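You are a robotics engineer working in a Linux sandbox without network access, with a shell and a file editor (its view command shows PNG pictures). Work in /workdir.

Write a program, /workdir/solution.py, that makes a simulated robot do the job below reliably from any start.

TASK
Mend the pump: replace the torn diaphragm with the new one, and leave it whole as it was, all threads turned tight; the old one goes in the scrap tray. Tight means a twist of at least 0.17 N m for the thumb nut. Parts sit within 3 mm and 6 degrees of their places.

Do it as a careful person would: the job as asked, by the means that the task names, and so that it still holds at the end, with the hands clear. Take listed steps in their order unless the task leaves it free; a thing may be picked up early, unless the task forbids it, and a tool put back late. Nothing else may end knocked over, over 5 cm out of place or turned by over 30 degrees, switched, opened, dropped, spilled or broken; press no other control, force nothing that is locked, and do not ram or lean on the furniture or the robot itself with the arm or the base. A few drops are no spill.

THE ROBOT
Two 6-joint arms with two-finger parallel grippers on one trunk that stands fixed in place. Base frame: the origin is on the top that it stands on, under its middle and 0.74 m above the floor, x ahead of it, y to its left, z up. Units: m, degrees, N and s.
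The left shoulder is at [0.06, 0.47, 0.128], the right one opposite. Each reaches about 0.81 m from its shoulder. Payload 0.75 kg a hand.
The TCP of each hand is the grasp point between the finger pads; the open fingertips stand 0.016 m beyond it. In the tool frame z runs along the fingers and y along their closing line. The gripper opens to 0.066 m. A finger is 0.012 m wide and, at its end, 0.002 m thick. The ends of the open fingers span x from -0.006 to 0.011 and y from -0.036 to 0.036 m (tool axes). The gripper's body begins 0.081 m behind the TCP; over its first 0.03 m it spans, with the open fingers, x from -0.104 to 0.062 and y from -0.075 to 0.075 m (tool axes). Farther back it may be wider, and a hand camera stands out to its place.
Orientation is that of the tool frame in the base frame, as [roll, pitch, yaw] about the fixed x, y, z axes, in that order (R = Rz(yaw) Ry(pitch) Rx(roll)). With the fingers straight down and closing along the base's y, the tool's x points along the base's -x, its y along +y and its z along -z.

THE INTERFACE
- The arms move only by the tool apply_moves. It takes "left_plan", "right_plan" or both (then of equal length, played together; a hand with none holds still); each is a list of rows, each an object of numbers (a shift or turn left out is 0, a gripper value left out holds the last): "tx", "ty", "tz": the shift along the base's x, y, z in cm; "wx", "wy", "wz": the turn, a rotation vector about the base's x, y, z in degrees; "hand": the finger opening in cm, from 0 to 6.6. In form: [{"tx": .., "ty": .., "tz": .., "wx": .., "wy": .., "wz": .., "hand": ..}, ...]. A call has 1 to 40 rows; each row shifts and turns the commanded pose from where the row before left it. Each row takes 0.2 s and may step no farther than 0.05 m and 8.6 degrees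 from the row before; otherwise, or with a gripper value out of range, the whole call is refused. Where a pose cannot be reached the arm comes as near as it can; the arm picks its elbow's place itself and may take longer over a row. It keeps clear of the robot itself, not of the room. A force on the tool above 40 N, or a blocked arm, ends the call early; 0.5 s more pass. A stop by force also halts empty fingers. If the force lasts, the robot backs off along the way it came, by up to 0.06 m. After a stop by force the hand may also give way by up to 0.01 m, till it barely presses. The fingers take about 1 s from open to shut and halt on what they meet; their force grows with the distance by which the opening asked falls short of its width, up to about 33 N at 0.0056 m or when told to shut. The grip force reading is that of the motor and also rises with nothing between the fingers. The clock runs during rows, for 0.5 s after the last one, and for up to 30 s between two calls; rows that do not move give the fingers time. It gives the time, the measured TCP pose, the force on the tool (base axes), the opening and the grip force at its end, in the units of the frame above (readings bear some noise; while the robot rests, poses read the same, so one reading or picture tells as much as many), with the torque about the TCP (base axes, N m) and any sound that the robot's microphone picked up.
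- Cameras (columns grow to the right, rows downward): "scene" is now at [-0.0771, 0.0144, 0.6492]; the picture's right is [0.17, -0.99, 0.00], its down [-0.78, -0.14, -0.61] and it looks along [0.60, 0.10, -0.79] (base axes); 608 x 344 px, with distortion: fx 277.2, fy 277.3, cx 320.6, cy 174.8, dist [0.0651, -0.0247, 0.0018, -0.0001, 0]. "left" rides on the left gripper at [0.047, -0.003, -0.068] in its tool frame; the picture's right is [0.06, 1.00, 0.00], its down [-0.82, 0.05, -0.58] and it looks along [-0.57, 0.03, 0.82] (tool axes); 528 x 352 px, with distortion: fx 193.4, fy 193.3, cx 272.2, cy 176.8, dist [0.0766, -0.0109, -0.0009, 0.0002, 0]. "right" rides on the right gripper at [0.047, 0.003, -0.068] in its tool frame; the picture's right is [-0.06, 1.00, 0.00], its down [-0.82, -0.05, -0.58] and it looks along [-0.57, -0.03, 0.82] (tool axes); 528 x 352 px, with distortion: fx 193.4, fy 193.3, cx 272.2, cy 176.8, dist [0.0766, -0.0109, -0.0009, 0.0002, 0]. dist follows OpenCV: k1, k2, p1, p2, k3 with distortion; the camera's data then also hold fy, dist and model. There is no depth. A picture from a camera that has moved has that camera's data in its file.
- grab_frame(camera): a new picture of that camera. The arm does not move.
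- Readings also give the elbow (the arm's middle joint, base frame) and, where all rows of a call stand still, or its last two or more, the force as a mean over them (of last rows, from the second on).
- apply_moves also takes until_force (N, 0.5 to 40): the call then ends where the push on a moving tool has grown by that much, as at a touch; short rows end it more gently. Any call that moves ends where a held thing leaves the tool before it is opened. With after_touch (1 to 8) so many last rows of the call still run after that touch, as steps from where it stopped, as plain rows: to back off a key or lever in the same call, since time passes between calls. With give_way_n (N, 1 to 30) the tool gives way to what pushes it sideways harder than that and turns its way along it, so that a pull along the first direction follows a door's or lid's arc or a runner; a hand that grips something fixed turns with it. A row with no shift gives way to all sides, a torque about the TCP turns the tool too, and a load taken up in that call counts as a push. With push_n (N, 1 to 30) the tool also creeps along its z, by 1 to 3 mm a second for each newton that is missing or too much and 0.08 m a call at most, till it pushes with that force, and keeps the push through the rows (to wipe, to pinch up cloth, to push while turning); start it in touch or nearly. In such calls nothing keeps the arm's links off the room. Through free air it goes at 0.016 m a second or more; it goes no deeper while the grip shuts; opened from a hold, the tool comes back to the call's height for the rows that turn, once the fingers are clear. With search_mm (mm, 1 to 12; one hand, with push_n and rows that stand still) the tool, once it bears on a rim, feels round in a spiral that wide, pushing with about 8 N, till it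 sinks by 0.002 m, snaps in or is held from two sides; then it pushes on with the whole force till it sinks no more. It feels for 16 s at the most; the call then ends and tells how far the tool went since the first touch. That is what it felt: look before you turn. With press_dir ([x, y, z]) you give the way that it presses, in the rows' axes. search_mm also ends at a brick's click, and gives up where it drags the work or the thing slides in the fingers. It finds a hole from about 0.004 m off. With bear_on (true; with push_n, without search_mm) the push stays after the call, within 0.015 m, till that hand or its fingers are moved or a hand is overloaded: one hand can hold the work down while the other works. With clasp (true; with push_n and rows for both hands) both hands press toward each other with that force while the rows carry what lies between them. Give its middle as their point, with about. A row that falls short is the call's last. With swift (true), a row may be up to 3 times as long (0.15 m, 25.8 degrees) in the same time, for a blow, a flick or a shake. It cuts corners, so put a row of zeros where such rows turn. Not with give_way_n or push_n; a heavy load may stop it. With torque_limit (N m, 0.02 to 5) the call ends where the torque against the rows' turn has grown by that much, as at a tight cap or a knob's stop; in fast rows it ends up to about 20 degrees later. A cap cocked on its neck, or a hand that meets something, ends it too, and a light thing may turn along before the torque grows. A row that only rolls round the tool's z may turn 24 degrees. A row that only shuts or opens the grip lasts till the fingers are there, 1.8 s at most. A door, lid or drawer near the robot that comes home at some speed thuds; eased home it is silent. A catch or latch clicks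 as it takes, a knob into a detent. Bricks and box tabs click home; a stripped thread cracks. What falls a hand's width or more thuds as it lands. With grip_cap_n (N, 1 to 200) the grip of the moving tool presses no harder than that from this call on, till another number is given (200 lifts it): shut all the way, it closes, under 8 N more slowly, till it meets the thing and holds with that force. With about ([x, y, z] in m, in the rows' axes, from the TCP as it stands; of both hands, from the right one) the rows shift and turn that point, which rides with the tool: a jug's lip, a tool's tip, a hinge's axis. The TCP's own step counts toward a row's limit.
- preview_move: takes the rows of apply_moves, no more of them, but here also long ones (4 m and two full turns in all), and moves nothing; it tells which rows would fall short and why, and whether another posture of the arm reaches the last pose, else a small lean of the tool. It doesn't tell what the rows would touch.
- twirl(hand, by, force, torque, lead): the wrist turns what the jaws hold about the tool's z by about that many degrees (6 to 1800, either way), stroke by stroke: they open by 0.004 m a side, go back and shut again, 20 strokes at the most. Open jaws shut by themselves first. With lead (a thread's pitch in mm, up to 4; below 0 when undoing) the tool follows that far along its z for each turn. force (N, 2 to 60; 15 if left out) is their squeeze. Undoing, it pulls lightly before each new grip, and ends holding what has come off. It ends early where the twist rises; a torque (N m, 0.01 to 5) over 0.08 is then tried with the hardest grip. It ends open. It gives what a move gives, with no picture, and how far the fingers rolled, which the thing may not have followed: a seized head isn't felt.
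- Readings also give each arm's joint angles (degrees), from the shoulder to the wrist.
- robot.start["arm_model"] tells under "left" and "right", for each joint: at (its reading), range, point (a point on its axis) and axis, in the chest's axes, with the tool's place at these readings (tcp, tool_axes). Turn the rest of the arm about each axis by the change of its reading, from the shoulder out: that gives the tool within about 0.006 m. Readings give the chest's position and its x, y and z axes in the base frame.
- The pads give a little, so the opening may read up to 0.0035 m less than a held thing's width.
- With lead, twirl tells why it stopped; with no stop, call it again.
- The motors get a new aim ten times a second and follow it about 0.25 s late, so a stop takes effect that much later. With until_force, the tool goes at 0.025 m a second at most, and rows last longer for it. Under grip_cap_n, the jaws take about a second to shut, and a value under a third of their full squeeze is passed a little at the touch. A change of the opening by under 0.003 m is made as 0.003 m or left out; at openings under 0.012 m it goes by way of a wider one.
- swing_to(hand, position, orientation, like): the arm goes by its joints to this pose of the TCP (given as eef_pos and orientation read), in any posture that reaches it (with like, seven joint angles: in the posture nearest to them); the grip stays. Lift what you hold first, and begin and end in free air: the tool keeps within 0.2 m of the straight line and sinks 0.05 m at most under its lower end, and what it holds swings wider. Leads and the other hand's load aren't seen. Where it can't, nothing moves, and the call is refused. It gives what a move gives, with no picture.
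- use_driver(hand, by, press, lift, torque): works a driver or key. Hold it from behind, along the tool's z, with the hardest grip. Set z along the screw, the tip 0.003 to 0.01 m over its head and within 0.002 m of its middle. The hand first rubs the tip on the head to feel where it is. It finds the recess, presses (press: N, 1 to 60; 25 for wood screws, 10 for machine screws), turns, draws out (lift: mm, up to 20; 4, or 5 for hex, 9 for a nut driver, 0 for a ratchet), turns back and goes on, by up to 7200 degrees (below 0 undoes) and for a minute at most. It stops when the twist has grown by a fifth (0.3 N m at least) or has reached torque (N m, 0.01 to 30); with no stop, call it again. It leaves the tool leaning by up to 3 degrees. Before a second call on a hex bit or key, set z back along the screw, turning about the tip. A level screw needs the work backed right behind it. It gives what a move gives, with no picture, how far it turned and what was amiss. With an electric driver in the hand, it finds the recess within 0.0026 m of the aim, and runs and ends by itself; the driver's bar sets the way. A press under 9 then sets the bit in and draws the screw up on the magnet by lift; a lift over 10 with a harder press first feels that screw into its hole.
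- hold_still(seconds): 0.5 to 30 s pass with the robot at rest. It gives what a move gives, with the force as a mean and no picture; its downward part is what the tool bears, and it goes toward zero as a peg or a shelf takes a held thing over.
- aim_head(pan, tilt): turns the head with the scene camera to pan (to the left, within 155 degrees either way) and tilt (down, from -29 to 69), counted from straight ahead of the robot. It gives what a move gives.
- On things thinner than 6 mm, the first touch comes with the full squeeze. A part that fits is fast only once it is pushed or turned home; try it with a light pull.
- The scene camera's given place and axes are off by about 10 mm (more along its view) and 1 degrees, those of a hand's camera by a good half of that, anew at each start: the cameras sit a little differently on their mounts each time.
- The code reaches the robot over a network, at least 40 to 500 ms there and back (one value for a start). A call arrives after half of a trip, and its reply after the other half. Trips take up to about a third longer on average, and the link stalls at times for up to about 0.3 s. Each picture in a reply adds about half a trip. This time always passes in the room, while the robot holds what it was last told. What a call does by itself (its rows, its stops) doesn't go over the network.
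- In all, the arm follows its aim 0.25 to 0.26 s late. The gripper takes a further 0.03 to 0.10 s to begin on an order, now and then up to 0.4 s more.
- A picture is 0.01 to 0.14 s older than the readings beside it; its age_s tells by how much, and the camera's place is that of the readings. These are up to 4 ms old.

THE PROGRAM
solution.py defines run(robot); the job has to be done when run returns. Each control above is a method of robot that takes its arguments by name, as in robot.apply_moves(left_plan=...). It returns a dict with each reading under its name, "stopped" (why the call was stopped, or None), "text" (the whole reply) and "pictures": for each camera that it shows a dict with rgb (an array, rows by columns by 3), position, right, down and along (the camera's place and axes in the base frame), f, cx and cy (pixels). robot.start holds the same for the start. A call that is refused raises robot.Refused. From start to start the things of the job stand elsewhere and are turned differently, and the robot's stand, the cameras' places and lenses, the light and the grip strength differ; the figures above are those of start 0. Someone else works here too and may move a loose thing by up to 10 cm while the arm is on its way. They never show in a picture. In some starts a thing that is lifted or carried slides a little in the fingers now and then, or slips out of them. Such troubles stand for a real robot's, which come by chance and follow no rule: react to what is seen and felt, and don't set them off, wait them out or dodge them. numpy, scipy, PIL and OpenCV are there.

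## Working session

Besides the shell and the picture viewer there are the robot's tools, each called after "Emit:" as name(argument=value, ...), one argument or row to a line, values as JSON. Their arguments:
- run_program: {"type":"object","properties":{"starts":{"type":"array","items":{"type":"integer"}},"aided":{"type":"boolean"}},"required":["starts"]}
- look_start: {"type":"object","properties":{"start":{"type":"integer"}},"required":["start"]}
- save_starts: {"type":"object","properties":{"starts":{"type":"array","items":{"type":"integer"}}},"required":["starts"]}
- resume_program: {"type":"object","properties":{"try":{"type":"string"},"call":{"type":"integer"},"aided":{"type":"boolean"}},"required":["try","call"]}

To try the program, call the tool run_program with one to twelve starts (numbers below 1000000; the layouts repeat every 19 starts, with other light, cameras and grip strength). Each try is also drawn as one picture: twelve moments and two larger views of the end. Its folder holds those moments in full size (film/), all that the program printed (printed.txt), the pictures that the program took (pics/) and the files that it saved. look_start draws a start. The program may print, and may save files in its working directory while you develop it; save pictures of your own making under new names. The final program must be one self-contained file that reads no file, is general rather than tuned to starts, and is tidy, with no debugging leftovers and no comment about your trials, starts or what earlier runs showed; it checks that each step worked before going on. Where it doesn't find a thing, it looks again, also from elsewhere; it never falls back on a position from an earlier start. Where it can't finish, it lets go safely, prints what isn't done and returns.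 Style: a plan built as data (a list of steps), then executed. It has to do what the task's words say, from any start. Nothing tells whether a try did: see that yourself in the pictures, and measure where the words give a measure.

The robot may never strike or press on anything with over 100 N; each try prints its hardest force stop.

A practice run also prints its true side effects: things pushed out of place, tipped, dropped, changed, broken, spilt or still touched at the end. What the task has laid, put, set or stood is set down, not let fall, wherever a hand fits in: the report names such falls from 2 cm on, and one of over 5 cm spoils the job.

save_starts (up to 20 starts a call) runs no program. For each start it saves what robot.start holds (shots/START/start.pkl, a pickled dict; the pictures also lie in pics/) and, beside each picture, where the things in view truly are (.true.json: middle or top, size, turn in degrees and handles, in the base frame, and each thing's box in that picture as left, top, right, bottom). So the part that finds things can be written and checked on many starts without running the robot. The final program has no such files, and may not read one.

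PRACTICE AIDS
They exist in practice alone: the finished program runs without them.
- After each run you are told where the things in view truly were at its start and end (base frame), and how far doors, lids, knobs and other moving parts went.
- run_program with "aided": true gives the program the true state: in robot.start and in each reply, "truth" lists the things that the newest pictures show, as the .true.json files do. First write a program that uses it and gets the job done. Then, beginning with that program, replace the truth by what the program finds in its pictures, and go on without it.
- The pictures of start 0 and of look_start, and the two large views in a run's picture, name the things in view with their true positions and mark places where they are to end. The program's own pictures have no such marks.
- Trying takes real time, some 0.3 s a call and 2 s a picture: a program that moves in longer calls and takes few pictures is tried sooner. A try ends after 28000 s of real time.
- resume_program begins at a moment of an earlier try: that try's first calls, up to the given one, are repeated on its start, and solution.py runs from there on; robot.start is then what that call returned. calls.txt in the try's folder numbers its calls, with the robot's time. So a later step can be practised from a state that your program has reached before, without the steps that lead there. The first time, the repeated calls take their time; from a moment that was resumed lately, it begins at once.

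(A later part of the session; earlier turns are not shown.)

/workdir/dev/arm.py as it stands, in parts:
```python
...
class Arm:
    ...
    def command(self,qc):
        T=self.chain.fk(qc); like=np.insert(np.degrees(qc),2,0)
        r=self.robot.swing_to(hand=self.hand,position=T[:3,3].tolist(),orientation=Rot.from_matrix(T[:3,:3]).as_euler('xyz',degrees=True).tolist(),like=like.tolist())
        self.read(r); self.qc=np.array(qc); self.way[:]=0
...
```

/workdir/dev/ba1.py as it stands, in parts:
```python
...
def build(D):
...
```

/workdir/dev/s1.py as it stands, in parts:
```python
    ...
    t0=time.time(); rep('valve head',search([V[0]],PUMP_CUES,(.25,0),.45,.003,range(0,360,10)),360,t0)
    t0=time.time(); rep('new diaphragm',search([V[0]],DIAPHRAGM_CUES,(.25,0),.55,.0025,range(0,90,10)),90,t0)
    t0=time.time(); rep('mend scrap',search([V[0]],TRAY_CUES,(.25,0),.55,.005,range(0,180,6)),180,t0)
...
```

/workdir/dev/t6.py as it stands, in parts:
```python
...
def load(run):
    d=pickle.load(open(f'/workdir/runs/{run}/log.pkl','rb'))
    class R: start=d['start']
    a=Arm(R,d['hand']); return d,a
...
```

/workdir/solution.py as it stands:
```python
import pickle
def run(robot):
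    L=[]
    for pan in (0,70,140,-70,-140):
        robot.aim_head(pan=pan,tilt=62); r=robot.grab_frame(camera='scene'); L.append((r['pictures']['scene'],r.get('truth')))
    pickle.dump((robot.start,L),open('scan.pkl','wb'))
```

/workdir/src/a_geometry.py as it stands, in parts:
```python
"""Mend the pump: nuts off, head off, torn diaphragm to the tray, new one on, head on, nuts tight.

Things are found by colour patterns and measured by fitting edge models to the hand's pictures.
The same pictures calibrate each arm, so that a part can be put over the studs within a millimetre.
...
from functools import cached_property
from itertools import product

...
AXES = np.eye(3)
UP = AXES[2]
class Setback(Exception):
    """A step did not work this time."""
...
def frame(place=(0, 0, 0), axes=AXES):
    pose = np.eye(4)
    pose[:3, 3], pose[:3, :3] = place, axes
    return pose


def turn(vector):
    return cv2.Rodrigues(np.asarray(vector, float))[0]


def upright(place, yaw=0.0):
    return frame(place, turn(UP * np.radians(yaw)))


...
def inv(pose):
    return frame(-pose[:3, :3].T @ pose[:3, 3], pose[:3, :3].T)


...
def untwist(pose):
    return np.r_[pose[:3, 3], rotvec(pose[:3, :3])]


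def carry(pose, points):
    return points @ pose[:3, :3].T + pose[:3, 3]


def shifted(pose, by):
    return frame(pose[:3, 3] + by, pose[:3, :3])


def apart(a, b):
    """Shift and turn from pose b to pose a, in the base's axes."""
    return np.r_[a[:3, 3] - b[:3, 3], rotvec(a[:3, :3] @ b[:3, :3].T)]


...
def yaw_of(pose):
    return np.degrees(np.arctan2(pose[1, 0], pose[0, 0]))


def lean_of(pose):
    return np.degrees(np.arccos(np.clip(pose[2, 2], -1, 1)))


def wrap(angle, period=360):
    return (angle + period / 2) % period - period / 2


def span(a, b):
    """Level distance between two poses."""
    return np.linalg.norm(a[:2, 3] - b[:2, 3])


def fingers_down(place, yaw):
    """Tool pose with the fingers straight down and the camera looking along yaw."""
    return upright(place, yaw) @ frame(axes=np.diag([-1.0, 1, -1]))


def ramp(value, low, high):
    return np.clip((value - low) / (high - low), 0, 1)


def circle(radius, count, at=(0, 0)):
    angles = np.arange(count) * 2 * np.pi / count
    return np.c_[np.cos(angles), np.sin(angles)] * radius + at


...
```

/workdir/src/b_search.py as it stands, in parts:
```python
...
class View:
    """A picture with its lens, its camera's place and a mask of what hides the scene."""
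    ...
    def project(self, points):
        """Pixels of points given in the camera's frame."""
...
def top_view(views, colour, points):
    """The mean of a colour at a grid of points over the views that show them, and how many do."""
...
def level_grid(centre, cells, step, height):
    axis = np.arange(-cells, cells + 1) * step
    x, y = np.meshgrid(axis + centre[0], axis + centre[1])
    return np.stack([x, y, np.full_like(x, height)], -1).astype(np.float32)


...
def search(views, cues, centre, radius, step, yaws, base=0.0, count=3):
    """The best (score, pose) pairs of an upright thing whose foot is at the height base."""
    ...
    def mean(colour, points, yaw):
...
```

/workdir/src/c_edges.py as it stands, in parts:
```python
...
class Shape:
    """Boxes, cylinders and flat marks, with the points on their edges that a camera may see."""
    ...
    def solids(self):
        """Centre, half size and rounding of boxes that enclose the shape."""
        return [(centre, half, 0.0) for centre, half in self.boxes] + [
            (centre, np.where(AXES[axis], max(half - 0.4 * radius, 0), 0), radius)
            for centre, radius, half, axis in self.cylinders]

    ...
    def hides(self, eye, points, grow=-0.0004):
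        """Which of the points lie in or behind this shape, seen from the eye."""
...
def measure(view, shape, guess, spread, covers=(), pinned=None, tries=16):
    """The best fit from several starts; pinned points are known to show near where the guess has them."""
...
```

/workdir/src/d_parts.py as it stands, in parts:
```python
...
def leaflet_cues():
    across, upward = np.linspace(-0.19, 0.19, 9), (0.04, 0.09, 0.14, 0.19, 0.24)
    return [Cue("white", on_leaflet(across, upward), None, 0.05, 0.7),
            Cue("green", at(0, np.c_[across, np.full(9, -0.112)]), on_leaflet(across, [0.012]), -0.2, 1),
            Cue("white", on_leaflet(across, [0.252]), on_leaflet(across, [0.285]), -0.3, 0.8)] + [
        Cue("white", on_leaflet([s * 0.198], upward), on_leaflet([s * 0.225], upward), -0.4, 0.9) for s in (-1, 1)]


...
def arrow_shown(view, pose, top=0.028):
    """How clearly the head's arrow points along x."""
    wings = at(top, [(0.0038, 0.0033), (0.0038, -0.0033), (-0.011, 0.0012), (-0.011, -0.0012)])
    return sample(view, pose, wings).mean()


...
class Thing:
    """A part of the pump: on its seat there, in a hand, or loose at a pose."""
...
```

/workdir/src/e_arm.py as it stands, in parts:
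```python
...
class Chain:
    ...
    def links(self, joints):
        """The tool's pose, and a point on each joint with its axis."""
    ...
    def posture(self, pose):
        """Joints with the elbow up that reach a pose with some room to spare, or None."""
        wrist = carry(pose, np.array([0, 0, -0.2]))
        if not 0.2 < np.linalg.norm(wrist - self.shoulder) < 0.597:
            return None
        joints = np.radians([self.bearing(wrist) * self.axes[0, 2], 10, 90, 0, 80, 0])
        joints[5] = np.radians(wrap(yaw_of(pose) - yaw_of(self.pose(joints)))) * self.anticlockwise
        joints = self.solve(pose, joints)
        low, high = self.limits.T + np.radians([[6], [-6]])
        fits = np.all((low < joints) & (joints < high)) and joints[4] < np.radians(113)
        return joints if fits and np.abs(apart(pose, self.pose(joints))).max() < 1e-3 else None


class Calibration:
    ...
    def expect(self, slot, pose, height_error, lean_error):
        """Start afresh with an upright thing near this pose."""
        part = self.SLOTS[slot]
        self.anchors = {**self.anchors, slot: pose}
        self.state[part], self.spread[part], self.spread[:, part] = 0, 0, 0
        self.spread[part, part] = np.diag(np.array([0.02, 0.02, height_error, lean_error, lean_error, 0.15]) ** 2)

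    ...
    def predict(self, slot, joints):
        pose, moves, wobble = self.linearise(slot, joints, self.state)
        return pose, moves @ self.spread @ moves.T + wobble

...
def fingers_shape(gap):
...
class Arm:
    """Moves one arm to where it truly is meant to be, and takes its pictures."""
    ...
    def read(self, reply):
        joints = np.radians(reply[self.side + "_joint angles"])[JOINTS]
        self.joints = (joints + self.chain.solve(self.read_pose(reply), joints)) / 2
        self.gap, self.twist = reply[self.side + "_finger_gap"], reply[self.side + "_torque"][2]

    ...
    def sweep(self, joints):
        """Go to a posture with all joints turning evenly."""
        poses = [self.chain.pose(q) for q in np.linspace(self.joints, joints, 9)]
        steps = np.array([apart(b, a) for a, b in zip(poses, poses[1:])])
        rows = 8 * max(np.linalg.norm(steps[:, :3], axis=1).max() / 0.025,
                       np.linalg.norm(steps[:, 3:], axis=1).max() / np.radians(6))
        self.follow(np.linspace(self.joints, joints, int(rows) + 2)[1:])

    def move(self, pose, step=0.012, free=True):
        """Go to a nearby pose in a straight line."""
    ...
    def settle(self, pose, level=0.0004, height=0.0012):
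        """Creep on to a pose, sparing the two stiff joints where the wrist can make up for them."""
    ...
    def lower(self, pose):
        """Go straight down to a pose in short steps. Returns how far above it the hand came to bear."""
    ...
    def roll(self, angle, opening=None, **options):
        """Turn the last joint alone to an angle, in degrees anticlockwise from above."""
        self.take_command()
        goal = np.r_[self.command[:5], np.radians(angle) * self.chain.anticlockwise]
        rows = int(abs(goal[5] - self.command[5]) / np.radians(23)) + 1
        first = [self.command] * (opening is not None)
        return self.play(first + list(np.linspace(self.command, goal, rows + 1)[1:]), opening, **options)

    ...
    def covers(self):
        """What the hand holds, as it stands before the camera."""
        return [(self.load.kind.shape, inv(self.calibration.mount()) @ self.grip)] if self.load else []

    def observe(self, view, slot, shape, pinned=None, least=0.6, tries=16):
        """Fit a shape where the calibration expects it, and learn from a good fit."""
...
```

```bash
cd /workdir/src; python - <<'E'
s=open('e_arm.py').read()
s=s.replace('''        fits = np.all((low < joints) & (joints < high)) and joints[4] < np.radians(113)
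''','''        folded = joints[4] > np.radians(113) and abs(joints[5]) > np.pi / 2
        fits = np.all((low < joints) & (joints < high)) and not folded
''')
open('e_arm.py','w').write(s)
s=open('a_geometry.py').read()
s=s.replace("from itertools import product","from itertools import groupby, product")
open('a_geometry.py','w').write(s)
E
cat > f_room.py <<'E'
# ---------------------------------------------------------------- keeping clear

Block = namedtuple("Block", "pose centre half rounding")
BENCH = Block(np.eye(4), -UP, np.array([9, 9, 1.0]), 0.0)
POLE = [Block(np.eye(4), UP * 0.02, UP * 0.02, 0.058),
        Block(frame((-0.095, 0, 0.345), turn((0, -0.333, 0))), np.zeros(3), UP * 0.29, 0.038)]


def leaflet_blocks(pose):
    board = pose @ frame((0, -0.028, 0.1325), turn((-0.477, 0, 0)))
    return [Block(board, np.array([0, 0.03, 0]), np.array([0.21, 0.03, 0.149]), 0.02),
            Block(pose, UP * 0.01, np.array([0.21, 0.0965, 0.01]), 0.02)]


def shell(low, high):
    """Points on the faces of a box."""
    axes = [np.linspace(a, b, int((b - a) / 0.014) + 2) for a, b in zip(low, high)]
    points = np.array(list(product(*axes)))
    return points[(np.isclose(points, low) | np.isclose(points, high)).any(1)]


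GRIPPER = np.vstack([shell((-0.03, -0.076, -0.103), (0.03, 0.076, -0.068)),
                     shell((0.03, -0.014, -0.092), (0.063, 0.014, -0.064)),
                     shell((-0.108, -0.026, -0.145), (-0.03, 0.026, -0.09)),
                     shell((-0.033, -0.033, -0.2), (0.033, 0.033, -0.1))])
FINGER = np.vstack([np.linspace(a, b, 7) for a, b in (
    ((0.009, 0.003, 0.016), (0.028, 0.034, -0.06)), ((-0.002, 0.003, 0.016), (-0.028, 0.034, -0.06)),
    ((0.003, 0, 0.016), (0, 0, -0.06)))])


def clearances(arm, postures, blocks, gap=0.066):
    """For each posture, the least distance from the arm, its hand and its load to the blocks."""
    hand = [GRIPPER] + [(FINGER + AXES[1] * gap / 2) * (1, side, 1) for side in (-1, 1)]
    for centre, half, rounding in arm.load.kind.shape.solids() if arm.load else ():
        hand.append(carry(arm.grip, shell(centre - half - 0.8 * rounding, centre + half + 0.8 * rounding)))
    hand, bodies = np.vstack(hand), []
    for joints in postures:
        pose, points, _ = arm.chain.links(joints + arm.calibration.state[:6])
        bodies.append(np.vstack([carry(pose, hand), *np.linspace(points[1:4], points[2:5], 10)]))
    bodies, thickness = np.array(bodies), np.r_[np.zeros(len(hand)), np.full(30, 0.035)]
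    least = np.full(len(bodies), np.inf)
    for pose, centre, half, rounding in blocks:
        beyond = np.abs(carry(inv(pose), bodies) - centre) - half
        distance = np.linalg.norm(np.maximum(beyond, 0), axis=2) + np.minimum(beyond.max(2), 0)
        least = np.minimum(least, (distance - thickness).min(1) - rounding)
    return least


def raised(arm, joints, height, reach):
    """A posture with the same roll, the fingers down, at least so high and at most so far out."""
    place = arm.chain.pose(joints)[:3, 3]
    outward = (place - arm.chain.shoulder) * (1, 1, 0)
    lifted = np.r_[place[:2], max(place[2], height)]
    for inward in np.arange(max(1 - reach / np.linalg.norm(outward), 0), 0.7, 0.04):
        posture = arm.chain.posture(fingers_down(lifted - outward * inward, arm.chain.bearing(place)))
        if posture is not None:
            return np.r_[posture[:5], joints[5]]
    return joints


def best_route(arm, goal, blocks):
    """Postures that lead up, over and down to the goal, as clear and as short as may be."""
    start, options = arm.joints, [[goal]]
    for height, reach in [(h, 0.6) for h in (0.09, 0.14, 0.21, 0.26, 0.33)] + [(0.22, 0.3), (0.33, 0.3)]:
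        up, over = raised(arm, start, min(height, 0.22), 0.6), raised(arm, goal, min(height, 0.22), 0.6)
        a, b = raised(arm, start, height, reach), raised(arm, goal, height, reach)
        options += [[up, a, *middle, b, over, goal] for middle in ([], [np.r_[a[:5], b[5]]], [np.r_[b[:5], a[5]]])]
    best = (np.inf, None)
    for route in options:
        legs = [(a, b) for a, b in zip([start] + route, route) if np.abs(b - a).max() > 0.02 or b is goal]
        lengths = [np.linalg.norm((b - a) * (0.45, 0.45, 0.35, 0.2, 0.2, 0.1)) for a, b in legs]
        cost = sum(lengths) + 0.03 * len(legs)
        if cost < best[0]:
            postures = np.vstack([np.linspace(*leg, int(length / 0.02) + 2) for leg, length in zip(legs, lengths)])
            room = clearances(arm, postures, blocks + [BENCH._replace(rounding=0.025)], arm.gap)
            cost += np.sum(ramp(room, 0.03, -0.07) ** 2) * 20
            if cost < best[0] and room.min() > min(0.003, room[0] - 0.003, room[-1] - 0.003):
                best = (cost, [b for _, b in legs])
    return best[1]


E
cat > g_job.py <<'E'
# ---------------------------------------------------------------- the job

CARRY_FORCE, SPIN_FORCE, FULL_FORCE = 16, 10, 200
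NUT_GRASP_HEIGHT = 0.160
TIGHT, AIMED_TWIST = 0.2, 0.25
PROBES = [(0, 0), (0, 0), *circle(0.0016, 6), *circle(0.003, 6)]


def grasp(kind, yaw, pitch=0.0):
    """The tool's pose on a thing, in the thing's frame."""
    tilted = upright(UP * kind.hold, yaw) @ frame(axes=turn((0, np.radians(pitch), 0)))
    return tilted @ fingers_down((0.002, 0, 0), 0)


class Job:
    """What is known of the bench, and the actions that the plan is made of."""

    def __init__(self, robot):
        self.robot = robot
        self.arms = [Arm(robot, side) for side in ("left", "right")]
        self.nuts = [Thing(f"{which} nut", NUT, seat) for which, seat in zip(("first", "second"), NUT_SEATS)]
        self.head = Thing("head", HEAD, HEAD_SEAT)
        self.torn = Thing("torn diaphragm", DIAPHRAGM, DIAPHRAGM_SEAT)
        self.new = Thing("new diaphragm", DIAPHRAGM)
        self.things = [*self.nuts, self.head, self.torn, self.new]
        self.fitter = self.pump = self.tray = self.leaflet = self.free = None
        self.resting, self.calibrated = set(), set()

    # ---- getting about

    def other(self, arm):
        return self.arms[arm is self.arms[0]]

    def holder(self, thing):
        return next((arm for arm in self.arms if arm.load is thing), None)

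    def assembly(self):
        return Shape((STAND, np.zeros(3)), *((t.kind.shape, t.seat) for t in self.things if t.seat is not None))

    def blocks(self, but=(), pump=True):
        placed = [(t.kind.shape, t.pose) for t in self.things if t.pose is not None and t not in but]
        placed += [(TRAY, self.tray)] * (TRAY not in but) + [(self.assembly(), self.pump)] * pump
        blocks = [Block(pose, *solid) for shape, pose in placed if pose is not None for solid in shape.solids()]
        return blocks + POLE + ([] if self.leaflet is None else leaflet_blocks(self.leaflet))

    def room(self, arm, poses, blocks, gap=0.066):
        """The clearance at the tightest of the poses; below zero if one is out of reach."""
        postures = [arm.posture(pose) for pose in poses]
        return -1 if any(q is None for q in postures) else clearances(arm, postures, blocks, gap).min()

    def choose(self, arm, options, blocks, gap=0.066, least=0.004):
        """Of (tool pose, handicap, value) options, the value whose pose has most room, straight down to it."""
        best = (-np.inf, None)
        for pose, handicap, value in sorted(options, key=lambda option: option[1]):
            posture = arm.posture(pose)
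            if posture is not None and 0.03 - handicap > best[0]:
                room = self.room(arm, [shifted(pose, UP * h) for h in (0, 0.02, 0.045)], blocks, gap)
                merit = min(room, 0.03) - handicap - 0.002 * abs(posture[5]) - 0.001 * abs(posture[5] - arm.joints[5])
                if room > least and merit > best[0]:
                    best = (merit, value)
        return best[1]

    def travel(self, arm, pose):
        if self.other(arm) not in self.resting:
            self.rest(self.other(arm))
        self.resting.discard(arm)
        self.journey(arm, pose)

    def journey(self, arm, pose):
        goal = arm.posture(pose)
        route = None if goal is None else best_route(arm, goal, self.blocks())
        if route is None:
            raise Setback(f"the {arm.side} arm has no clear way")
        for joints in route:
            arm.sweep(joints)
            if np.linalg.norm(apart(arm.calibration.tool(joints), arm.pose)[:3]) > 0.02:
                arm.command = None
                raise Setback(f"the {arm.side} arm fell short")

    def rest(self, arm):
        if arm not in self.resting:
            self.journey(arm, fingers_down(arm.chain.shoulder * (1, 1, 0) + (0.24, 0, 0.335), 0))
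            self.resting.add(arm)

    def rest_both(self):
        for arm in self.arms:
            self.rest(arm)

    # ---- looking from the head

    def scan(self, pans, tilt=62):
        views = []
        for pan in pans:
            self.robot.aim_head(pan=pan, tilt=tilt)
            views.append(View(self.robot.grab_frame(camera="scene")["pictures"]["scene"]))
        return views

    def find_leaflet(self):
        views = [View(self.robot.start["pictures"]["scene"])] + self.scan((-130, -65, 0, 65, 130))
        score, pose = search(views, leaflet_cues(), (0.1, 0), 0.75, 0.01, range(0, 360, 4), count=1)[0]
        self.leaflet = pose if score > 0.52 else None

    def spot(self, cues, step, yaws, least, views=(), fits=lambda pose: True):
        """The likeliest pose of something on the bench, from more and more turns of the head."""
        for pans, tilt in ((None, 0), ((0,), 62), ((45, -45), 55), ((90, -90), 66)):
            if pans:
                self.rest_both()
                views = self.scan(pans, tilt)
            found = [hit for view in views for hit in search([view], cues, (0.2, 0), 0.62, step, yaws)
                     if hit[0] > least and fits(hit[1])]
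            if found:
                return max(found, key=lambda hit: hit[0])[1]
        return None

    def find_tray(self, views=()):
        self.tray = self.spot(TRAY_CUES, 0.005, range(0, 180, 6), 0.4, views)
        if self.tray is None:
            raise Setback("the scrap tray is not to be seen")

    def survey(self):
        self.rest_both()
        views = self.scan((50, -50, 0))
        self.pump = self.spot(PUMP_CUES, 0.003, range(0, 360, 10), 0.62, views)
        if self.pump is None:
            raise Setback("the pump is not to be seen")
        self.find_tray(views)
        self.new.pose = self.spot(DIAPHRAGM.cues, 0.0025, DIAPHRAGM.yaws, 0.74, views, self.unclaimed(self.new))
        grid = level_grid((0.2, 0), 60, 0.01, 0.0)
        green = sum(top_view([view], "green", grid)[0] for view in views) > 0.5
        green = cv2.morphologyEx(green.astype(np.uint8), cv2.MORPH_CLOSE, np.ones((2, 2), np.uint8))
        self.free = np.c_[grid[..., :2].reshape(-1, 2), cv2.distanceTransform(green, cv2.DIST_L2, 5).ravel() * 0.01]
        self.fitter = min(self.arms, key=lambda arm: np.linalg.norm(arm.chain.shoulder - self.pump[:3, 3]))

    def unclaimed(self, thing):
        """A test that a pose is not that of another thing, nor of a picture on the leaflet."""
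        others = [t.pose for t in self.things if t is not thing and t.pose is not None]

        def fits(pose):
            on_paper = self.leaflet is not None and np.all(np.abs((inv(self.leaflet) @ pose)[:2, 3]) < (0.19, 0.08))
            return not on_paper and span(pose, self.pump) > 0.04 and all(span(pose, o) > 0.03 for o in others)
        return fits

    # ---- looking from a hand

    def look(self, arm):
        """A picture from the hand. The first also finds the camera's place against the fingers."""
        view = arm.look()
        for _ in range(0 if arm in self.calibrated else 1):
            fingers = View(view.picture)
            if not arm.observe(fingers, None, fingers_shape(arm.gap), least=0.55, tries=40):
                return view
            self.calibrated.add(arm)
            view = arm.look()
        return view

    def see_pump(self, arm, view=None, least=0.6):
        fit = arm.observe(view or self.look(arm), "pump", self.assembly(), least=least)
        self.pump = arm.calibration.place("pump")
        return fit

    def measure_pump(self):
        """Look at the pump from several sides, which calibrates the fitting arm for the work on it."""
        arm, good = self.fitter, 0
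        bearing = arm.chain.bearing(self.pump[:3, 3])
        for turned, back, height in ((0, 0.03, 0.25), (70, 0.03, 0.22), (140, 0.02, 0.2), (-60, 0.04, 0.2),
                                     (-130, 0.02, 0.2), (0, 0.05, 0.195), (35, 0.06, 0.23), (-30, 0.0, 0.22)):
            pose = fingers_down((*self.pump[:2, 3], height), bearing + turned) @ frame((back, 0, 0))
            if good == 6 or self.room(arm, [pose], self.blocks()) < 0.012:
                continue
            self.travel(arm, pose)
            view = self.look(arm)
            good += bool(self.see_pump(arm, view, 0.65) if good else self.first_sight(arm, view))
        if good < 3:
            raise Setback("the pump could not be measured")

    def first_sight(self, arm, view):
        score, pose = search([view], PUMP_CUES, self.pump[:2, 3], 0.07, 0.002, range(0, 360, 6), count=1)[0]
        if score < 0.4:
            return None
        arm.calibration.expect("pump", pose, 0.002, 0.004)
        guess, spread = arm.calibration.predict("pump", arm.joints)
        fit = measure(view, self.assembly(), guess, spread, pinned=at(0.15, circle(0.02, 2)), tries=40)
        if fit.quality < 0.65:
            return None
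        if arrow_shown(view, fit.pose @ upright((0, 0, 0), 180), 0.138) > arrow_shown(view, fit.pose, 0.138):
            arm.calibration.expect("pump", pose @ upright((0, 0, 0), 180), 0.002, 0.004)
            fit = fit._replace(pose=fit.pose @ upright((0, 0, 0), 180))
        return arm.observe(view, "pump", self.assembly(), at(0.15, circle(0.02, 2)), 0.65, 40)

    def see_loose(self, arm, thing, view, radius=0.13):
        """Search the picture round where a loose thing should be, and measure it. True if it is there."""
        kind, calibration = thing.kind, arm.calibration
        base, fits = thing.pose[2, 3], self.unclaimed(thing)
        for score, pose in search([view], kind.cues, thing.pose[:2, 3], radius, 0.0015, kind.yaws, base):
            if score > 0.45 and fits(pose):
                calibration.expect("loose", pose, *((0.001, 0.004) if kind is NUT else (0.003, 0.01)))
                if self.track(arm, thing, view, at(kind.top, circle(0.015, 2))):
                    return True
        return False

    def track(self, arm, thing, view, pinned=None):
        """Measure a loose thing where the arm last saw it, and which way round it lies."""
        fit = arm.observe(view, "loose", thing.kind.shape, pinned)
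        if fit:
            turns = [upright((0, 0, 0), angle) for angle in thing.kind.alike]
            right = max(turns, key=lambda t: thing.kind.mark(view, fit.pose @ t)) if thing.kind.mark else turns[0]
            thing.pose = arm.calibration.place("loose") @ right
        return fit

    def viewpoints(self, arm, place):
        """Clear tool poses, best first, from which the hand's camera sees a place on the bench."""
        options, blocks, pump = [], self.blocks(), self.assembly()
        for yaw, (back, height) in product(range(0, 360, 30), ((0.01, 0.11), (0.06, 0.11), (0.02, 0.17),
                                                               (0.1, 0.17), (0.03, 0.22), (0.14, 0.22))):
            pose = fingers_down((*place[:2], height), yaw) @ frame((back, 0, 0))
            posture, eye = arm.posture(pose), (inv(self.pump) @ pose @ arm.calibration.mount())[:3, 3]
            patch = carry(inv(self.pump), at(0.015, circle(0.025, 6, place[:2])))
            if posture is not None:
                hidden = pump.hides(eye, patch, 0.003).mean()
                options.append((height + back + 0.02 * abs(posture[5]) + 0.4 * hidden, pose))
        return (pose for _, pose in sorted(options, key=lambda o: o[0]) if self.room(arm, [pose], blocks) > 0.02)

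    def sight(self, arm, thing):
        """Go and look at a loose thing with a hand, from a second side if the first shows nothing."""
        tried = []
        for pose in self.viewpoints(arm, thing.pose[:3, 3]):
            if not tried or pose[2, 3] > 0.15 and abs(wrap(yaw_of(pose) - yaw_of(tried[0]))) > 80:
                tried.append(pose)
                self.travel(arm, pose)
                if self.see_loose(arm, thing, self.look(arm)):
                    return True
                if len(tried) == 2:
                    break
        return False

    def seek(self, thing):
        """Find a thing whose place is unknown."""
        kind = thing.kind
        thing.pose = self.spot(kind.cues, 0.0025, kind.yaws, 0.7, fits=self.unclaimed(thing))
        if thing.pose is None:
            raise Setback(f"the {thing.name} is not to be seen")

    def see_grip(self, arm, view):
        """Measure how the load sits in the fingers. Returns how far that is from what was thought."""
        kind, mount = arm.load.kind, arm.calibration.mount()
        to_load = np.kron(np.eye(2), arm.grip[:3, :3].T)
        for slide, swing in ((0.0008, 0.02), (0.004, 0.15)):
            errors = [max(slide, 0.0015), 0.0015, slide, 0.015, swing, 0.002 if kind is NUT else 0.04]
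            fit = measure(view, kind.shape, inv(mount) @ arm.grip, to_load @ np.diag(np.square(errors)) @ to_load.T)
            if fit.quality > 0.65:
                before, arm.grip = arm.grip, mount @ fit.pose
                return np.linalg.norm(apart(arm.grip, before) * (1, 1, 1, 0.03, 0.03, 0.03))
        raise Setback(f"the {arm.load.name} does not show well in the fingers")

    # ---- taking and laying down

    def close_on(self, arm, thing, pose):
        """Shut the fingers on a thing that lies between them at this pose."""
        arm.fingers(0, CARRY_FORCE)
        if abs(arm.gap - thing.kind.width) > 0.004:
            arm.fingers(thing.kind.opening)
            raise Setback(f"the fingers missed the {thing.name}")
        arm.load, arm.grip = thing, inv(arm.pose) @ pose
        arm.grip[1, 3] = 0
        thing.pose = None

    def let_go(self, arm, rise):
        thing, arm.load = arm.load, None
        arm.fingers(thing.kind.opening)
        arm.move(shifted(arm.pose, UP * rise))

    def descend(self, arm, pose, top):
        """Bring the open fingers down round something whose top is at this height."""
        arm.move(above := shifted(pose, UP * max(top + 0.022 - pose[2, 3], 0)))
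        arm.settle(above, 0.0008, 0.002)
        if arm.lower(pose) > 0.004:
            raise Setback("the fingers met something on the way down")
        arm.settle(pose, 0.0007)

    def grasp_for(self, arm, thing, pose):
        options = [(pose @ grasp(thing.kind, yaw, pitch), abs(pitch) * 0.001, grasp(thing.kind, yaw, pitch))
                   for yaw, pitch in product(thing.kind.grasps, (0, -18, 18, -32, 32))]
        return self.choose(arm, options, self.blocks(but=[thing]), thing.kind.opening)

    def take_up(self, thing, first):
        """Pick a loose thing off the bench, with the first arm if it can."""
        if thing.pose is None:
            self.seek(thing)
        reach = {arm: span(frame(arm.chain.shoulder), thing.pose) for arm in self.arms}
        for arm in sorted(self.arms, key=lambda arm: reach[arm] - 0.15 * (arm is first and reach[arm] < 0.54)):
            if reach[arm] > 0.68:
                continue
            if not self.sight(arm, thing):
                thing.pose = None
                raise Setback(f"the {thing.name} is not where it was")
            if (hold := self.grasp_for(arm, thing, thing.pose)) is not None:
                break
        else:
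            raise Setback(f"no hand can get at the {thing.name}")
        planned = thing.pose
        self.travel(arm, shifted(planned @ hold, UP * 0.045))
        arm.fingers(thing.kind.opening)
        view = self.look(arm)
        if not (self.track(arm, thing, view) or self.see_loose(arm, thing, view)) or span(planned, thing.pose) > 0.012:
            raise Setback(f"the {thing.name} has been moved")
        hold = min((grasp_turn @ hold for grasp_turn in (upright((0, 0, 0), a) for a in range(0, 360, 30))),
                   key=lambda h: np.linalg.norm(apart(thing.pose @ h, arm.pose)[3:]))
        self.descend(arm, thing.pose @ hold, thing.pose[2, 3] + thing.kind.top)
        if not self.track(arm, thing, self.look(arm)):
            raise Setback(f"the {thing.name} is not between the fingers")
        self.close_on(arm, thing, thing.pose)
        arm.move(shifted(arm.pose, UP * 0.04))
        self.see_grip(arm, self.look(arm))

    def take_off(self, thing):
        """Draw the head or the diaphragm up off the studs."""
        arm, kind = self.fitter, thing.kind
        options = [(self.pump @ frame(thing.seat) @ grasp(kind, yaw), 0, frame(thing.seat) @ grasp(kind, yaw))
                   for yaw in kind.grasps]
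        if (hold := self.choose(arm, options, self.blocks(pump=False))) is None:
            raise Setback(f"there is no room to take the {thing.name}")
        self.travel(arm, shifted(self.pump @ hold, UP * (STUD_TIP + 0.04 - hold[2, 3])))
        arm.fingers(kind.opening)
        self.see_pump(arm)
        self.descend(arm, self.pump @ hold, STUD_TIP)
        self.see_pump(arm)
        self.close_on(arm, thing, self.pump @ frame(thing.seat))
        self.draw_off(arm)

    def draw_off(self, arm):
        thing = arm.load
        thing.seat = None
        arm.move(shifted(arm.pose, UP * (STUD_TIP + 0.018 - (arm.pose @ arm.grip)[2, 3])), 0.004, free=False)
        self.see_grip(arm, self.look(arm))

    def fetch(self, thing, arm):
        """Get a thing squarely into this arm's fingers, by way of the bench if it needs both arms."""
        for _ in range(5):
            if thing.seat is not None:
                self.take_off(thing)
            elif not self.holder(thing):
                self.take_up(thing, arm)
            if arm.load is thing and lean_of(fingers_down((0, 0, 0), 0) @ arm.grip) < 9:
                return
            self.lay_down(thing, arm)
        raise Setback(f"the {thing.name} could not be brought into the {arm.side} hand")

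    def parking(self, arm, thing, taker):
        """A clear pose on the bench that this arm can lay a thing at and the taker can take it from."""
        places, room = self.free[:, :2], self.free[:, 2]
        for other in (self.tray, self.pump, *(t.pose for t in self.things)):
            if other is not None:
                room = np.minimum(room, np.linalg.norm(places - other[:2, 3], axis=1) - 0.045)
        reach = {a: np.linalg.norm(places - a.chain.shoulder[:2], axis=1) for a in self.arms}
        cost = np.linalg.norm(places - arm.pose[:2, 3], axis=1) * 0.5 + 4 * np.maximum(0.11 - room, 0)
        cost += 3 * np.maximum(np.maximum(reach[arm], reach[taker]) - 0.47, 0) + np.maximum(0.1 - places[:, 0], 0)
        cost += 0.15 * ramp(reach[self.other(arm)], 0.66, 0.56) * (taker is arm)
        usable = (room > 0.045) & (np.maximum(reach[arm], reach[taker]) < 0.575) & (reach[arm] > 0.24)
        blocks = self.blocks()
        for index in sorted(np.flatnonzero(usable), key=cost.__getitem__)[:400:2]:
            poses = [upright((*places[index], 0), yaw) for yaw in range(0, 360, 30)]
            pose = self.choose(arm, [(p @ inv(arm.grip), 0, p) for p in poses], blocks, least=0.012)
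            holds = [] if pose is None else [pose @ grasp(thing.kind, yaw) for yaw in thing.kind.grasps]
            if self.choose(taker, [(hold, 0, True) for hold in holds], blocks, least=0.012):
                return pose
        raise Setback(f"there is no clear place for the {thing.name}")

    def set_down(self, arm, pose):
        """Lower the load from just above a pose till it bears, let go, and see that it stands there."""
        thing = arm.load
        arm.move(shifted(pose, UP * 0.012) @ inv(arm.grip))
        height = arm.lower(shifted(pose, UP * -0.012) @ inv(arm.grip)) - 0.012
        if abs(height) > 0.009:
            arm.move(shifted(arm.pose, UP * 0.04))
            raise Setback(f"the {thing.name} did not come to rest as expected")
        thing.pose = upright((arm.pose @ arm.grip)[:3, 3], yaw_of(arm.pose @ arm.grip))
        self.let_go(arm, 0.05)
        arm.calibration.expect("loose", thing.pose, 0.001, 0.005)
        if not self.track(arm, thing, self.look(arm)):
            raise Setback(f"the {thing.name} does not lie as it was laid")

    def lay_down(self, thing, taker):
        arm = self.holder(thing)
        pose = self.parking(arm, thing, taker)
        self.travel(arm, shifted(pose, UP * 0.045) @ inv(arm.grip))
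        view = self.look(arm)
        self.see_grip(arm, view)
        self.mask_load(arm, view)
        green, shown = top_view([view], "green", level_grid(pose[:2, 3], 8, 0.004, 0.003))
        if np.mean((green < 0.2) & (shown > 0)) > 0.08:
            self.free[:, 2] = np.minimum(self.free[:, 2], np.linalg.norm(self.free[:, :2] - pose[:2, 3], axis=1) - 0.03)
            raise Setback("something lies at the chosen place")
        self.set_down(arm, pose)

    def mask_load(self, arm, view):
        for shape, pose in arm.covers():
            for centre, half, rounding in shape.solids():
                corners = view.project(carry(pose, shell(centre - half - rounding - 0.002, centre + half + rounding + 0.002)))
                cv2.fillConvexPoly(view.mask, cv2.convexHull(corners.astype(np.int32)), 1)

    def lay_aside(self, thing):
        if thing.seat is not None:
            self.undo(thing) if thing.kind is NUT else self.take_off(thing)
        if self.holder(thing):
            self.lay_down(thing, self.fitter)

    def scrap(self, thing):
        """Lay a thing in the middle of the tray."""
        reach = {arm: span(frame(arm.chain.shoulder), self.tray) for arm in self.arms}
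        arm = self.fitter if reach[self.fitter] < 0.54 else min(self.arms, key=reach.get)
        self.fetch(thing, arm)
        for height in (0.11, 0.05):
            poses = [self.tray @ upright((x, 0, TRAY_FLOOR), yaw) for x in (0, -0.015, 0.015) for yaw in range(0, 360, 90)]
            options = [(p @ inv(arm.grip), span(p, self.tray) * 0.5, p) for p in poses]
            if (pose := self.choose(arm, options, self.blocks(but=[TRAY]))) is None:
                raise Setback("the tray is out of reach")
            hovers = [shifted(pose, UP * h) @ inv(arm.grip) for h in (height, 0.08, 0.05) if h <= height]
            self.travel(arm, next((h for h in hovers if self.room(arm, [h], self.blocks()) > 0.008), hovers[-1]))
            view = self.look(arm)
            self.see_grip(arm, view)
            self.mask_load(arm, view)
            score, seen = search([view], TRAY_CUES, self.tray[:2, 3], 0.13, 0.002, range(0, 180, 3), count=1)[0]
            if score < 0.25:
                self.find_tray()
                raise Setback("the tray is not where it was")
            moved, self.tray = span(seen, self.tray), seen
        if moved > 0.015:
            raise Setback("the tray has been moved")
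        self.set_down(arm, pose)

    # ---- fitting

    def fit(self, thing, seat):
        """Put a part over the studs and carry it down to its seat."""
        arm, kind = self.fitter, thing.kind
        self.fetch(thing, arm)
        places = [upright(seat, yaw) for yaw in kind.same]
        options = [(self.pump @ place @ inv(arm.grip), 0, place) for place in places]
        if (place := self.choose(arm, options, self.blocks(pump=False), arm.gap)) is None:
            self.lay_down(thing, arm)
            raise Setback(f"there is no room to fit the {thing.name} as it is held")

        def tool(height, aside=(0, 0)):
            return self.pump @ shifted(place, (*aside, height - seat[2])) @ inv(arm.grip)

        self.travel(arm, tool(STUD_TIP + 0.02))
        for aside in PROBES:
            for _ in range(3):
                view = self.look(arm)
                slid = self.see_grip(arm, view)
                self.see_pump(arm, view, 0.7)
                near = np.linalg.norm(apart(tool(STUD_TIP + 0.004, aside), arm.pose)[:3]) < 0.003
                if not near:
                    arm.move(tool(STUD_TIP + 0.004, aside), 0.005)
                arm.settle(tool(STUD_TIP + 0.004, aside))
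                if near and slid < 0.0008:
                    break
            if arm.lower(tool(STUD_TIP - 0.006, aside)) < 0.0035:
                break
            arm.move(tool(STUD_TIP + 0.004, aside), 0.004, free=False)
        else:
            raise Setback(f"the {thing.name} does not go over the studs")
        arm.lower(tool(seat[2] - 0.004, aside))
        self.see_grip(arm, self.look(arm))
        if (inv(self.pump) @ arm.pose @ arm.grip)[2, 3] > seat[2] + 0.003:
            self.draw_off(arm)
            raise Setback(f"the {thing.name} does not go down to its seat")
        thing.seat = seat
        self.let_go(arm, STUD_TIP + 0.04 - arm.pose[2, 3])
        self.check_seat(thing)

    def check_seat(self, thing):
        """See that a part sits on its seat; if it does not, treat it as loose."""
        arm, kind = self.fitter, thing.kind
        view = self.look(arm)
        self.see_pump(arm, view)
        seated = inv(view.place) @ self.pump @ frame(thing.seat)
        errors = [0.0007, 0.0007, 0.003, 0.03, 0.03, 0.002 if kind is NUT else 0.03]
        fit = measure(view, kind.shape, seated, np.diag(np.square(errors)))
        miss = untwist(inv(seated) @ fit.pose)
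        if fit.quality < 0.45 or np.abs(miss[:3]).max() > 0.003:
            raise Setback(f"the {thing.name} does not show on its seat")

    # ---- the nuts

    def on_nut(self, nut, roll, offset=0.0):
        """The tool's pose round a nut at a roll of the wrist, with the nut this far along the pads."""
        place = carry(self.pump, np.r_[nut.seat[:2], NUT_GRASP_HEIGHT])
        yaw = self.fitter.chain.bearing(place) + roll - yaw_of(self.pump)
        return frame(place, self.pump[:3, :3]) @ fingers_down((0, 0, 0), yaw) @ frame((-offset, 0, 0))

    def stroke_ends(self, nut):
        """The widest range of rolls over which the hand on a nut keeps clear."""
        arm, blocks = self.fitter, self.blocks(pump=False)
        runs = [list(rolls) for clear, rolls in groupby(
            range(-140, 141, 10), lambda roll: self.room(arm, [self.on_nut(nut, roll)], blocks, 0.035) > 0.004) if clear]
        widest = max(runs, key=len, default=[])
        if len(widest) < 8:
            raise Setback(f"there is no room to turn the {nut.name}")
        return widest[0], widest[-1]

    def reach_nut(self, nut, roll, offset=0.0):
        arm = self.fitter
        if span(arm.pose, self.on_nut(nut, roll)) > 0.008 or arm.pose[2, 3] > NUT_GRASP_HEIGHT + 0.01:
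            self.travel(arm, shifted(self.on_nut(nut, roll, offset), UP * 0.03))
            arm.fingers(NUT.opening)
            self.see_pump(arm)
            self.descend(arm, self.on_nut(nut, roll, offset), nut.seat[2] + NUT.top)
        else:
            arm.roll(roll, 0.034)
        arm.settle(self.on_nut(nut, arm.rolled, offset))

    def grip_nut(self, nut, force):
        self.fitter.fingers(0, force)
        if abs(self.fitter.gap - NUT.width) > 0.004:
            self.fitter.fingers(NUT.opening)
            raise Setback(f"the fingers missed the {nut.name}")

    def undo(self, nut):
        """Break a nut loose, spin it up the stud and lift it off."""
        arm = self.fitter
        low, high = self.stroke_ends(nut)
        for _ in range(3):
            self.reach_nut(nut, (low + high) / 2 - 20, 0.003)
            self.grip_nut(nut, FULL_FORCE)
            for _ in range(4):
                arm.roll(arm.rolled + 10)
            loose = abs(arm.twist) < 0.12
            arm.fingers(0.034)
            if loose:
                break
        else:
            raise Setback(f"the {nut.name} does not come loose")
        needed = THREAD_TURNS * (1 - (nut.seat[2] - NUT_SEATS[0][2]) / THREAD_LENGTH) + 0.6
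        for stroke in range(1, int(2.5 * THREAD_TURNS * 360 / (high - low))):
            self.reach_nut(nut, low)
            self.grip_nut(nut, CARRY_FORCE)
            arm.roll(high)
            turns = (high - low) / 360
            nut.seat = np.r_[nut.seat[:2], min(nut.seat[2] + turns / THREAD_TURNS * THREAD_LENGTH,
                                               NUT_SEATS[0][2] + THREAD_LENGTH)]
            if stroke * turns > needed and self.comes_off(nut):
                return
            arm.fingers(0.034)
        raise Setback(f"the {nut.name} does not come off")

    def comes_off(self, nut):
        """Try a light pull on a nut, and go on lifting if it follows."""
        arm, start = self.fitter, self.fitter.pose
        grip = inv(start) @ self.pump @ frame(nut.seat)
        arm.move(shifted(start, UP * 0.005), 0.002, free=False)
        if arm.pose[2, 3] - start[2, 3] < 0.0025:
            return False
        arm.load, arm.grip = nut, grip
        self.draw_off(arm)
        return True

    def put_nut_on(self, nut):
        if nut.seat is None:
            taken = [other.seat[:2] for other in self.nuts if other.seat is not None]
            seat = next(s for s in NUT_SEATS if not any(np.allclose(s[:2], t) for t in taken))
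            self.fit(nut, seat + UP * THREAD_LENGTH)

    def run_down(self, nut):
        """Spin a nut down till it bears on the head."""
        arm = self.fitter
        low, high = self.stroke_ends(nut)
        for _ in range(int(2.5 * THREAD_TURNS * 360 / (high - low))):
            self.reach_nut(nut, high)
            self.grip_nut(nut, SPIN_FORCE)
            free = arm.roll(low, torque_limit=0.07)
            arm.fingers(0.034)
            if not free:
                nut.seat = np.r_[nut.seat[:2], NUT_SEATS[0][2]]
                return
        raise Setback(f"the {nut.name} does not run down")

    def tighten(self, nut):
        """Turn a nut in small steps till the twist, less the wrist's own friction, is well past tight."""
        arm, best = self.fitter, 0
        low, high = self.stroke_ends(nut)
        for _ in range(6):
            self.reach_nut(nut, (low + high) / 2 + 30, 0.003)
            arm.roll(arm.rolled - 8)
            idle, begun = arm.twist, arm.rolled
            self.grip_nut(nut, FULL_FORCE)
            twist_now = 0
            while twist_now < AIMED_TWIST and begun - arm.rolled < 35 and twist_now > best - 0.06 - 9 * (twist_now == 0):
                arm.roll(np.degrees(arm.command[5]) * arm.chain.anticlockwise - np.clip((AIMED_TWIST - twist_now) * 40, 1.5, 5))
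                twist_now = arm.twist - idle
                best = max(best, twist_now)
            arm.fingers(0.034)
            if best > AIMED_TWIST:
                break
        arm.fingers(NUT.opening)
        arm.move(shifted(arm.pose, UP * 0.035))
        if best < TIGHT:
            raise Setback(f"the {nut.name} does not get tight")
        self.check_seat(nut)

    # ---- when something goes wrong

    def recover(self, setback):
        """Bring the records up to date and the hands out of contact."""
        for arm in self.arms:
            if arm.load and isinstance(setback, Lost):
                arm.load.pose, arm.load = upright((*arm.pose[:2, 3], 0)), None
            if arm not in self.resting and not arm.load:
                arm.fingers(DIAPHRAGM.opening if arm.gap > 0.045 or arm.pose[2, 3] > 0.175 else NUT.opening)
                arm.move(shifted(arm.pose, UP * 0.03))

    def give_up(self):
        for action in [lambda t=t: self.holder(t) and self.lay_down(t, self.holder(t)) for t in self.things] + [
                lambda arm=arm: self.rest(arm) for arm in self.arms]:
            try:
                action()
            except (Setback, self.robot.Refused) as trouble:
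                print("while letting go:", trouble)


E
cat > h_plan.py <<'E'
# ---------------------------------------------------------------- the plan

Step = namedtuple("Step", "words action arguments")
ATTEMPTS = 6


def make_plan(job):
    first, second = job.nuts
    return [
        Step("find the leaflet, to keep clear of it", job.find_leaflet, ()),
        Step("find the pump, the tray and the new diaphragm", job.survey, ()),
        Step("measure the pump", job.measure_pump, ()),
        Step("take the first nut off", job.lay_aside, (first,)),
        Step("take the second nut off", job.lay_aside, (second,)),
        Step("take the head off", job.lay_aside, (job.head,)),
        Step("put the torn diaphragm in the scrap tray", job.scrap, (job.torn,)),
        Step("fit the new diaphragm", job.fit, (job.new, DIAPHRAGM_SEAT)),
        Step("put the head back", job.fit, (job.head, HEAD_SEAT)),
        Step("put the first nut on", job.put_nut_on, (first,)),
        Step("run the first nut down", job.run_down, (first,)),
        Step("put the second nut on", job.put_nut_on, (second,)),
        Step("run the second nut down", job.run_down, (second,)),
        Step("tighten the first nut", job.tighten, (first,)),
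        Step("tighten the second nut", job.tighten, (second,)),
        Step("take the hands clear", job.rest_both, ()),
    ]


def carry_out(job, step):
    """Do a step, going at it again after each setback. True if it worked."""
    setback = None
    for _ in range(ATTEMPTS):
        try:
            if setback:
                job.recover(setback)
            step.action(*step.arguments)
            return True
        except (Setback, job.robot.Refused) as trouble:
            print(f"{step.words}: {trouble}")
            setback = trouble
    return False


def run(robot):
    job = Job(robot)
    plan = make_plan(job)
    for index, step in enumerate(plan):
        if not carry_out(job, step):
            job.give_up()
            print("Not done:", "; ".join(left.words for left in plan[index:]))
            return
    print("The pump is mended.")
E
cat > /workdir/dev/tail.py <<'E'

# ---- development only
import pickle as _pickle, time as _time, functools as _ft, os as _os
np.set_printoptions(precision=1, suppress=True, linewidth=220)
_LOG=[]; _OUT=[]; _FITS=[]
_MM=np.r_[[1e3]*3,[57.3]*3]
def _say(*a): _OUT.append('%4d '%len(_LOG)+' '.join(str(x) for x in a))
class _Rec:
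    def __init__(s,robot): s._r=robot; s.start=robot.start; s.Refused=robot.Refused
    def __getattr__(s,name):
        def call(**kw):
            try: r=getattr(s._r,name)(**kw)
            except s.Refused as e:
                _LOG.append((name,kw,str(e))); raise
            _LOG.append((name,kw,r))
            if r.get('stopped'): _say('   STOPPED',name,r['stopped'])
            extra=[l for l in r['text'].split('\n') if 'sound' in l.lower() or 'heard' in l.lower()]
            if extra: _say('   SOUND',extra)
            return r
        return call
def _wrap(cls,name,after=None,before=None):
    f=getattr(cls,name) if cls else globals()[name]
    @_ft.wraps(f)
    def g(*a,**k):
        if before: before(*a,**k)
        r=f(*a,**k)
        if after: after(r,*a,**k)
        return r
    setattr(cls,name,g) if cls else globals().__setitem__(name,g)
def _nm(x): return getattr(x,'name',None) or getattr(x,'side',None) or ''
def _p(P): return 'None' if P is None else '%s y%.1f l%.1f'%(P[:3,3]*1e3,yaw_of(P),lean_of(P))
def _F(arm):
    r=_LOG[-1][2]; return 'F%s'%np.array(r[arm.side+'_force'])
def _truth(name):
    for n,k,r in _LOG[::-1]:
        if n=='grab_frame': return [(t['centre'],t['yaw'],t['tilt']) for t in r.get('truth') or [] if t['name']==name]
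for _n in 'take_up take_off fetch lay_down scrap fit undo run_down tighten seek sight measure_pump survey recover set_down check_seat close_on'.split():
    _wrap(Job,_n,before=lambda s,*a,_n=_n,**k:_say('>',_n,*[_nm(x) for x in a if _nm(x)]))
def _m(r,view,shape,guess,spread,*a,**k):
    _say('      fit#%d q%.2f'%(len(_FITS),r.quality),untwist(inv(guess)@r.pose)*_MM); _FITS.append((view,shape,r,a[0] if a else ()))
_wrap(None,'measure',_m)
_wrap(None,'search',lambda r,*a,**k:_say('      search',*['%.2f %s'%(s,_p(P)) for s,P in r[:2]]))
_wrap(None,'best_route',lambda r,arm,*a:_say('    route',arm.side,r and [(arm.chain.pose(q)[:3,3]*1e3).round() for q in r]))
_wrap(Arm,'settle',lambda r,a,P,*x:_say('    settle',apart(a.pose,P)*_MM))
_wrap(Arm,'lower',lambda r,a,P:_say('    lower',apart(a.pose,P)*_MM,_F(a)))
_wrap(Arm,'roll',lambda r,a,*x,**k:_say('    roll %.0f'%a.rolled,'Mz',a.twist,'gap',a.gap,r) if len(x)<2 else None)
_wrap(Job,'see_grip',lambda r,s,a,v:_say('    grip',untwist(a.grip@frame(axes=np.diag([-1.,1,-1])))*_MM,'gap',a.gap,'world',_p(a.pose@a.grip)))
_wrap(Job,'track',lambda r,s,a,t,v,*x:_say('    track',t.name,_p(t.pose),r and t.kind.mark and [round(float(t.kind.mark(v,r.pose@upright((0,0,0),k))),2) for k in t.kind.alike]))
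_wrap(Job,'measure_pump',lambda r,s:_say('    pump',_p(s.pump),np.degrees(s.fitter.calibration.state[:6]),s.fitter.calibration.state[6:12]*_MM))
_run=run
def run(robot):
    t=_time.time()
    try: _run(_Rec(robot))
    finally:
        if not _os.environ.get('REPLAY'):
            open('trace.txt','w').write('\n'.join(_OUT)+'\n'); _pickle.dump((robot.start,_LOG),open('rec.pkl','wb'))
        print('calls',len(_LOG),'real %.0f s'%(_time.time()-t))
E
cat > /workdir/build.sh <<'E'
#!/bin/bash
# build.sh [final]  -> solution.py
cd /workdir; cat src/[a-h]_*.py > dev/pump.py
if [ "$1" = final ]; then cp dev/pump.py solution.py; else cat dev/pump.py dev/tail.py $1 > solution.py; fi
python -m py_compile solution.py
E
chmod +x /workdir/build.sh; /workdir/build.sh
```

```text
(no output)
```

Emit:
run_program(
  starts=[0],
  aided=true,
)

```text
start 0: the program ran to its end; ended at 322 s after 198 calls; force stops 7, the hardest at 48 N; side effects: mend nut0 is still touched; picture: runs/027_start0/film.png
truly, at the start (base frame, m): new diaphragm middle [0.237, -0.078, 0.006], turned 163.0 degrees; valve head middle [0.152, 0.095, 0.124], turned 45.0 degrees; thumb nut middle [0.152, 0.069, 0.146], turned 45.0 degrees; thumb nut middle [0.152, 0.122, 0.146], turned 45.0 degrees; torn diaphragm middle [0.152, 0.095, 0.104], turned 45.0 degrees; mend scrap top [0.401, 0.158, 0.004], turned 76.0 degrees; scrap tray middle [0.401, 0.158, 0.015], turned 76.0 degrees
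truly, at the end (base frame, m): new diaphragm middle [0.237, -0.078, 0.006], turned 163.0 degrees; valve head middle [0.152, 0.095, 0.124], turned 45.0 degrees; thumb nut middle [0.296, 0.47, 0.325], turned 0.0 degrees; thumb nut middle [0.152, 0.122, 0.146], turned 45.0 degrees; torn diaphragm middle [0.152, 0.095, 0.104], turned 45.0 degrees; mend scrap top [0.401, 0.158, 0.004], turned 76.0 degrees
take the first nut off: the left arm was stopped: stopped in row 5 (left hand): the force on the tool passed its limit at 43 N (the readings are from after the stop); the commanded pose is now the measured one
take the first nut off: the left arm was stopped: stopped in row 4 (left hand): the force on the tool passed its limit at 45 N (the readings are from after the stop); the commanded pose is now the measured one
take the first nut off: the left arm was stopped: stopped in row 5 (left hand): the force on the tool passed its limit at 45 N (the readings are from after the stop); the commanded pose is now the measured one
take the first nut off: the left arm was stopped: stopped in row 5 (left hand): the force on the tool passed its limit at 42 N (the readings are from after the stop); the commanded pose is now the measured one
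take the first nut off: the left arm was stopped: stopped in row 5 (left hand): the force on the tool passed its limit at 44 N (the readings are from after the stop); the commanded pose is now the measured one
take the first nut off: the left arm was stopped: stopped in row 5 (left hand): the force on the tool passed its limit at 43 N (the readings are from after the stop); the commanded pose is now the measured one
while letting go: the left arm was stopped: stopped in row 5 (left hand): the force on the tool passed its limit at 48 N (the readings are from after the stop); the commanded pose is now the measured one
Not done: take the first nut off; take the second nut off; take the head off; put the torn diaphragm in the scrap tray; fit the new diaphragm; put the head back; put the first nut on; run the first nut down; put the second nut on; run the second nut down; tighten the first nut; tighten the second nut; take the hands clear
calls 198 real 238 s
```

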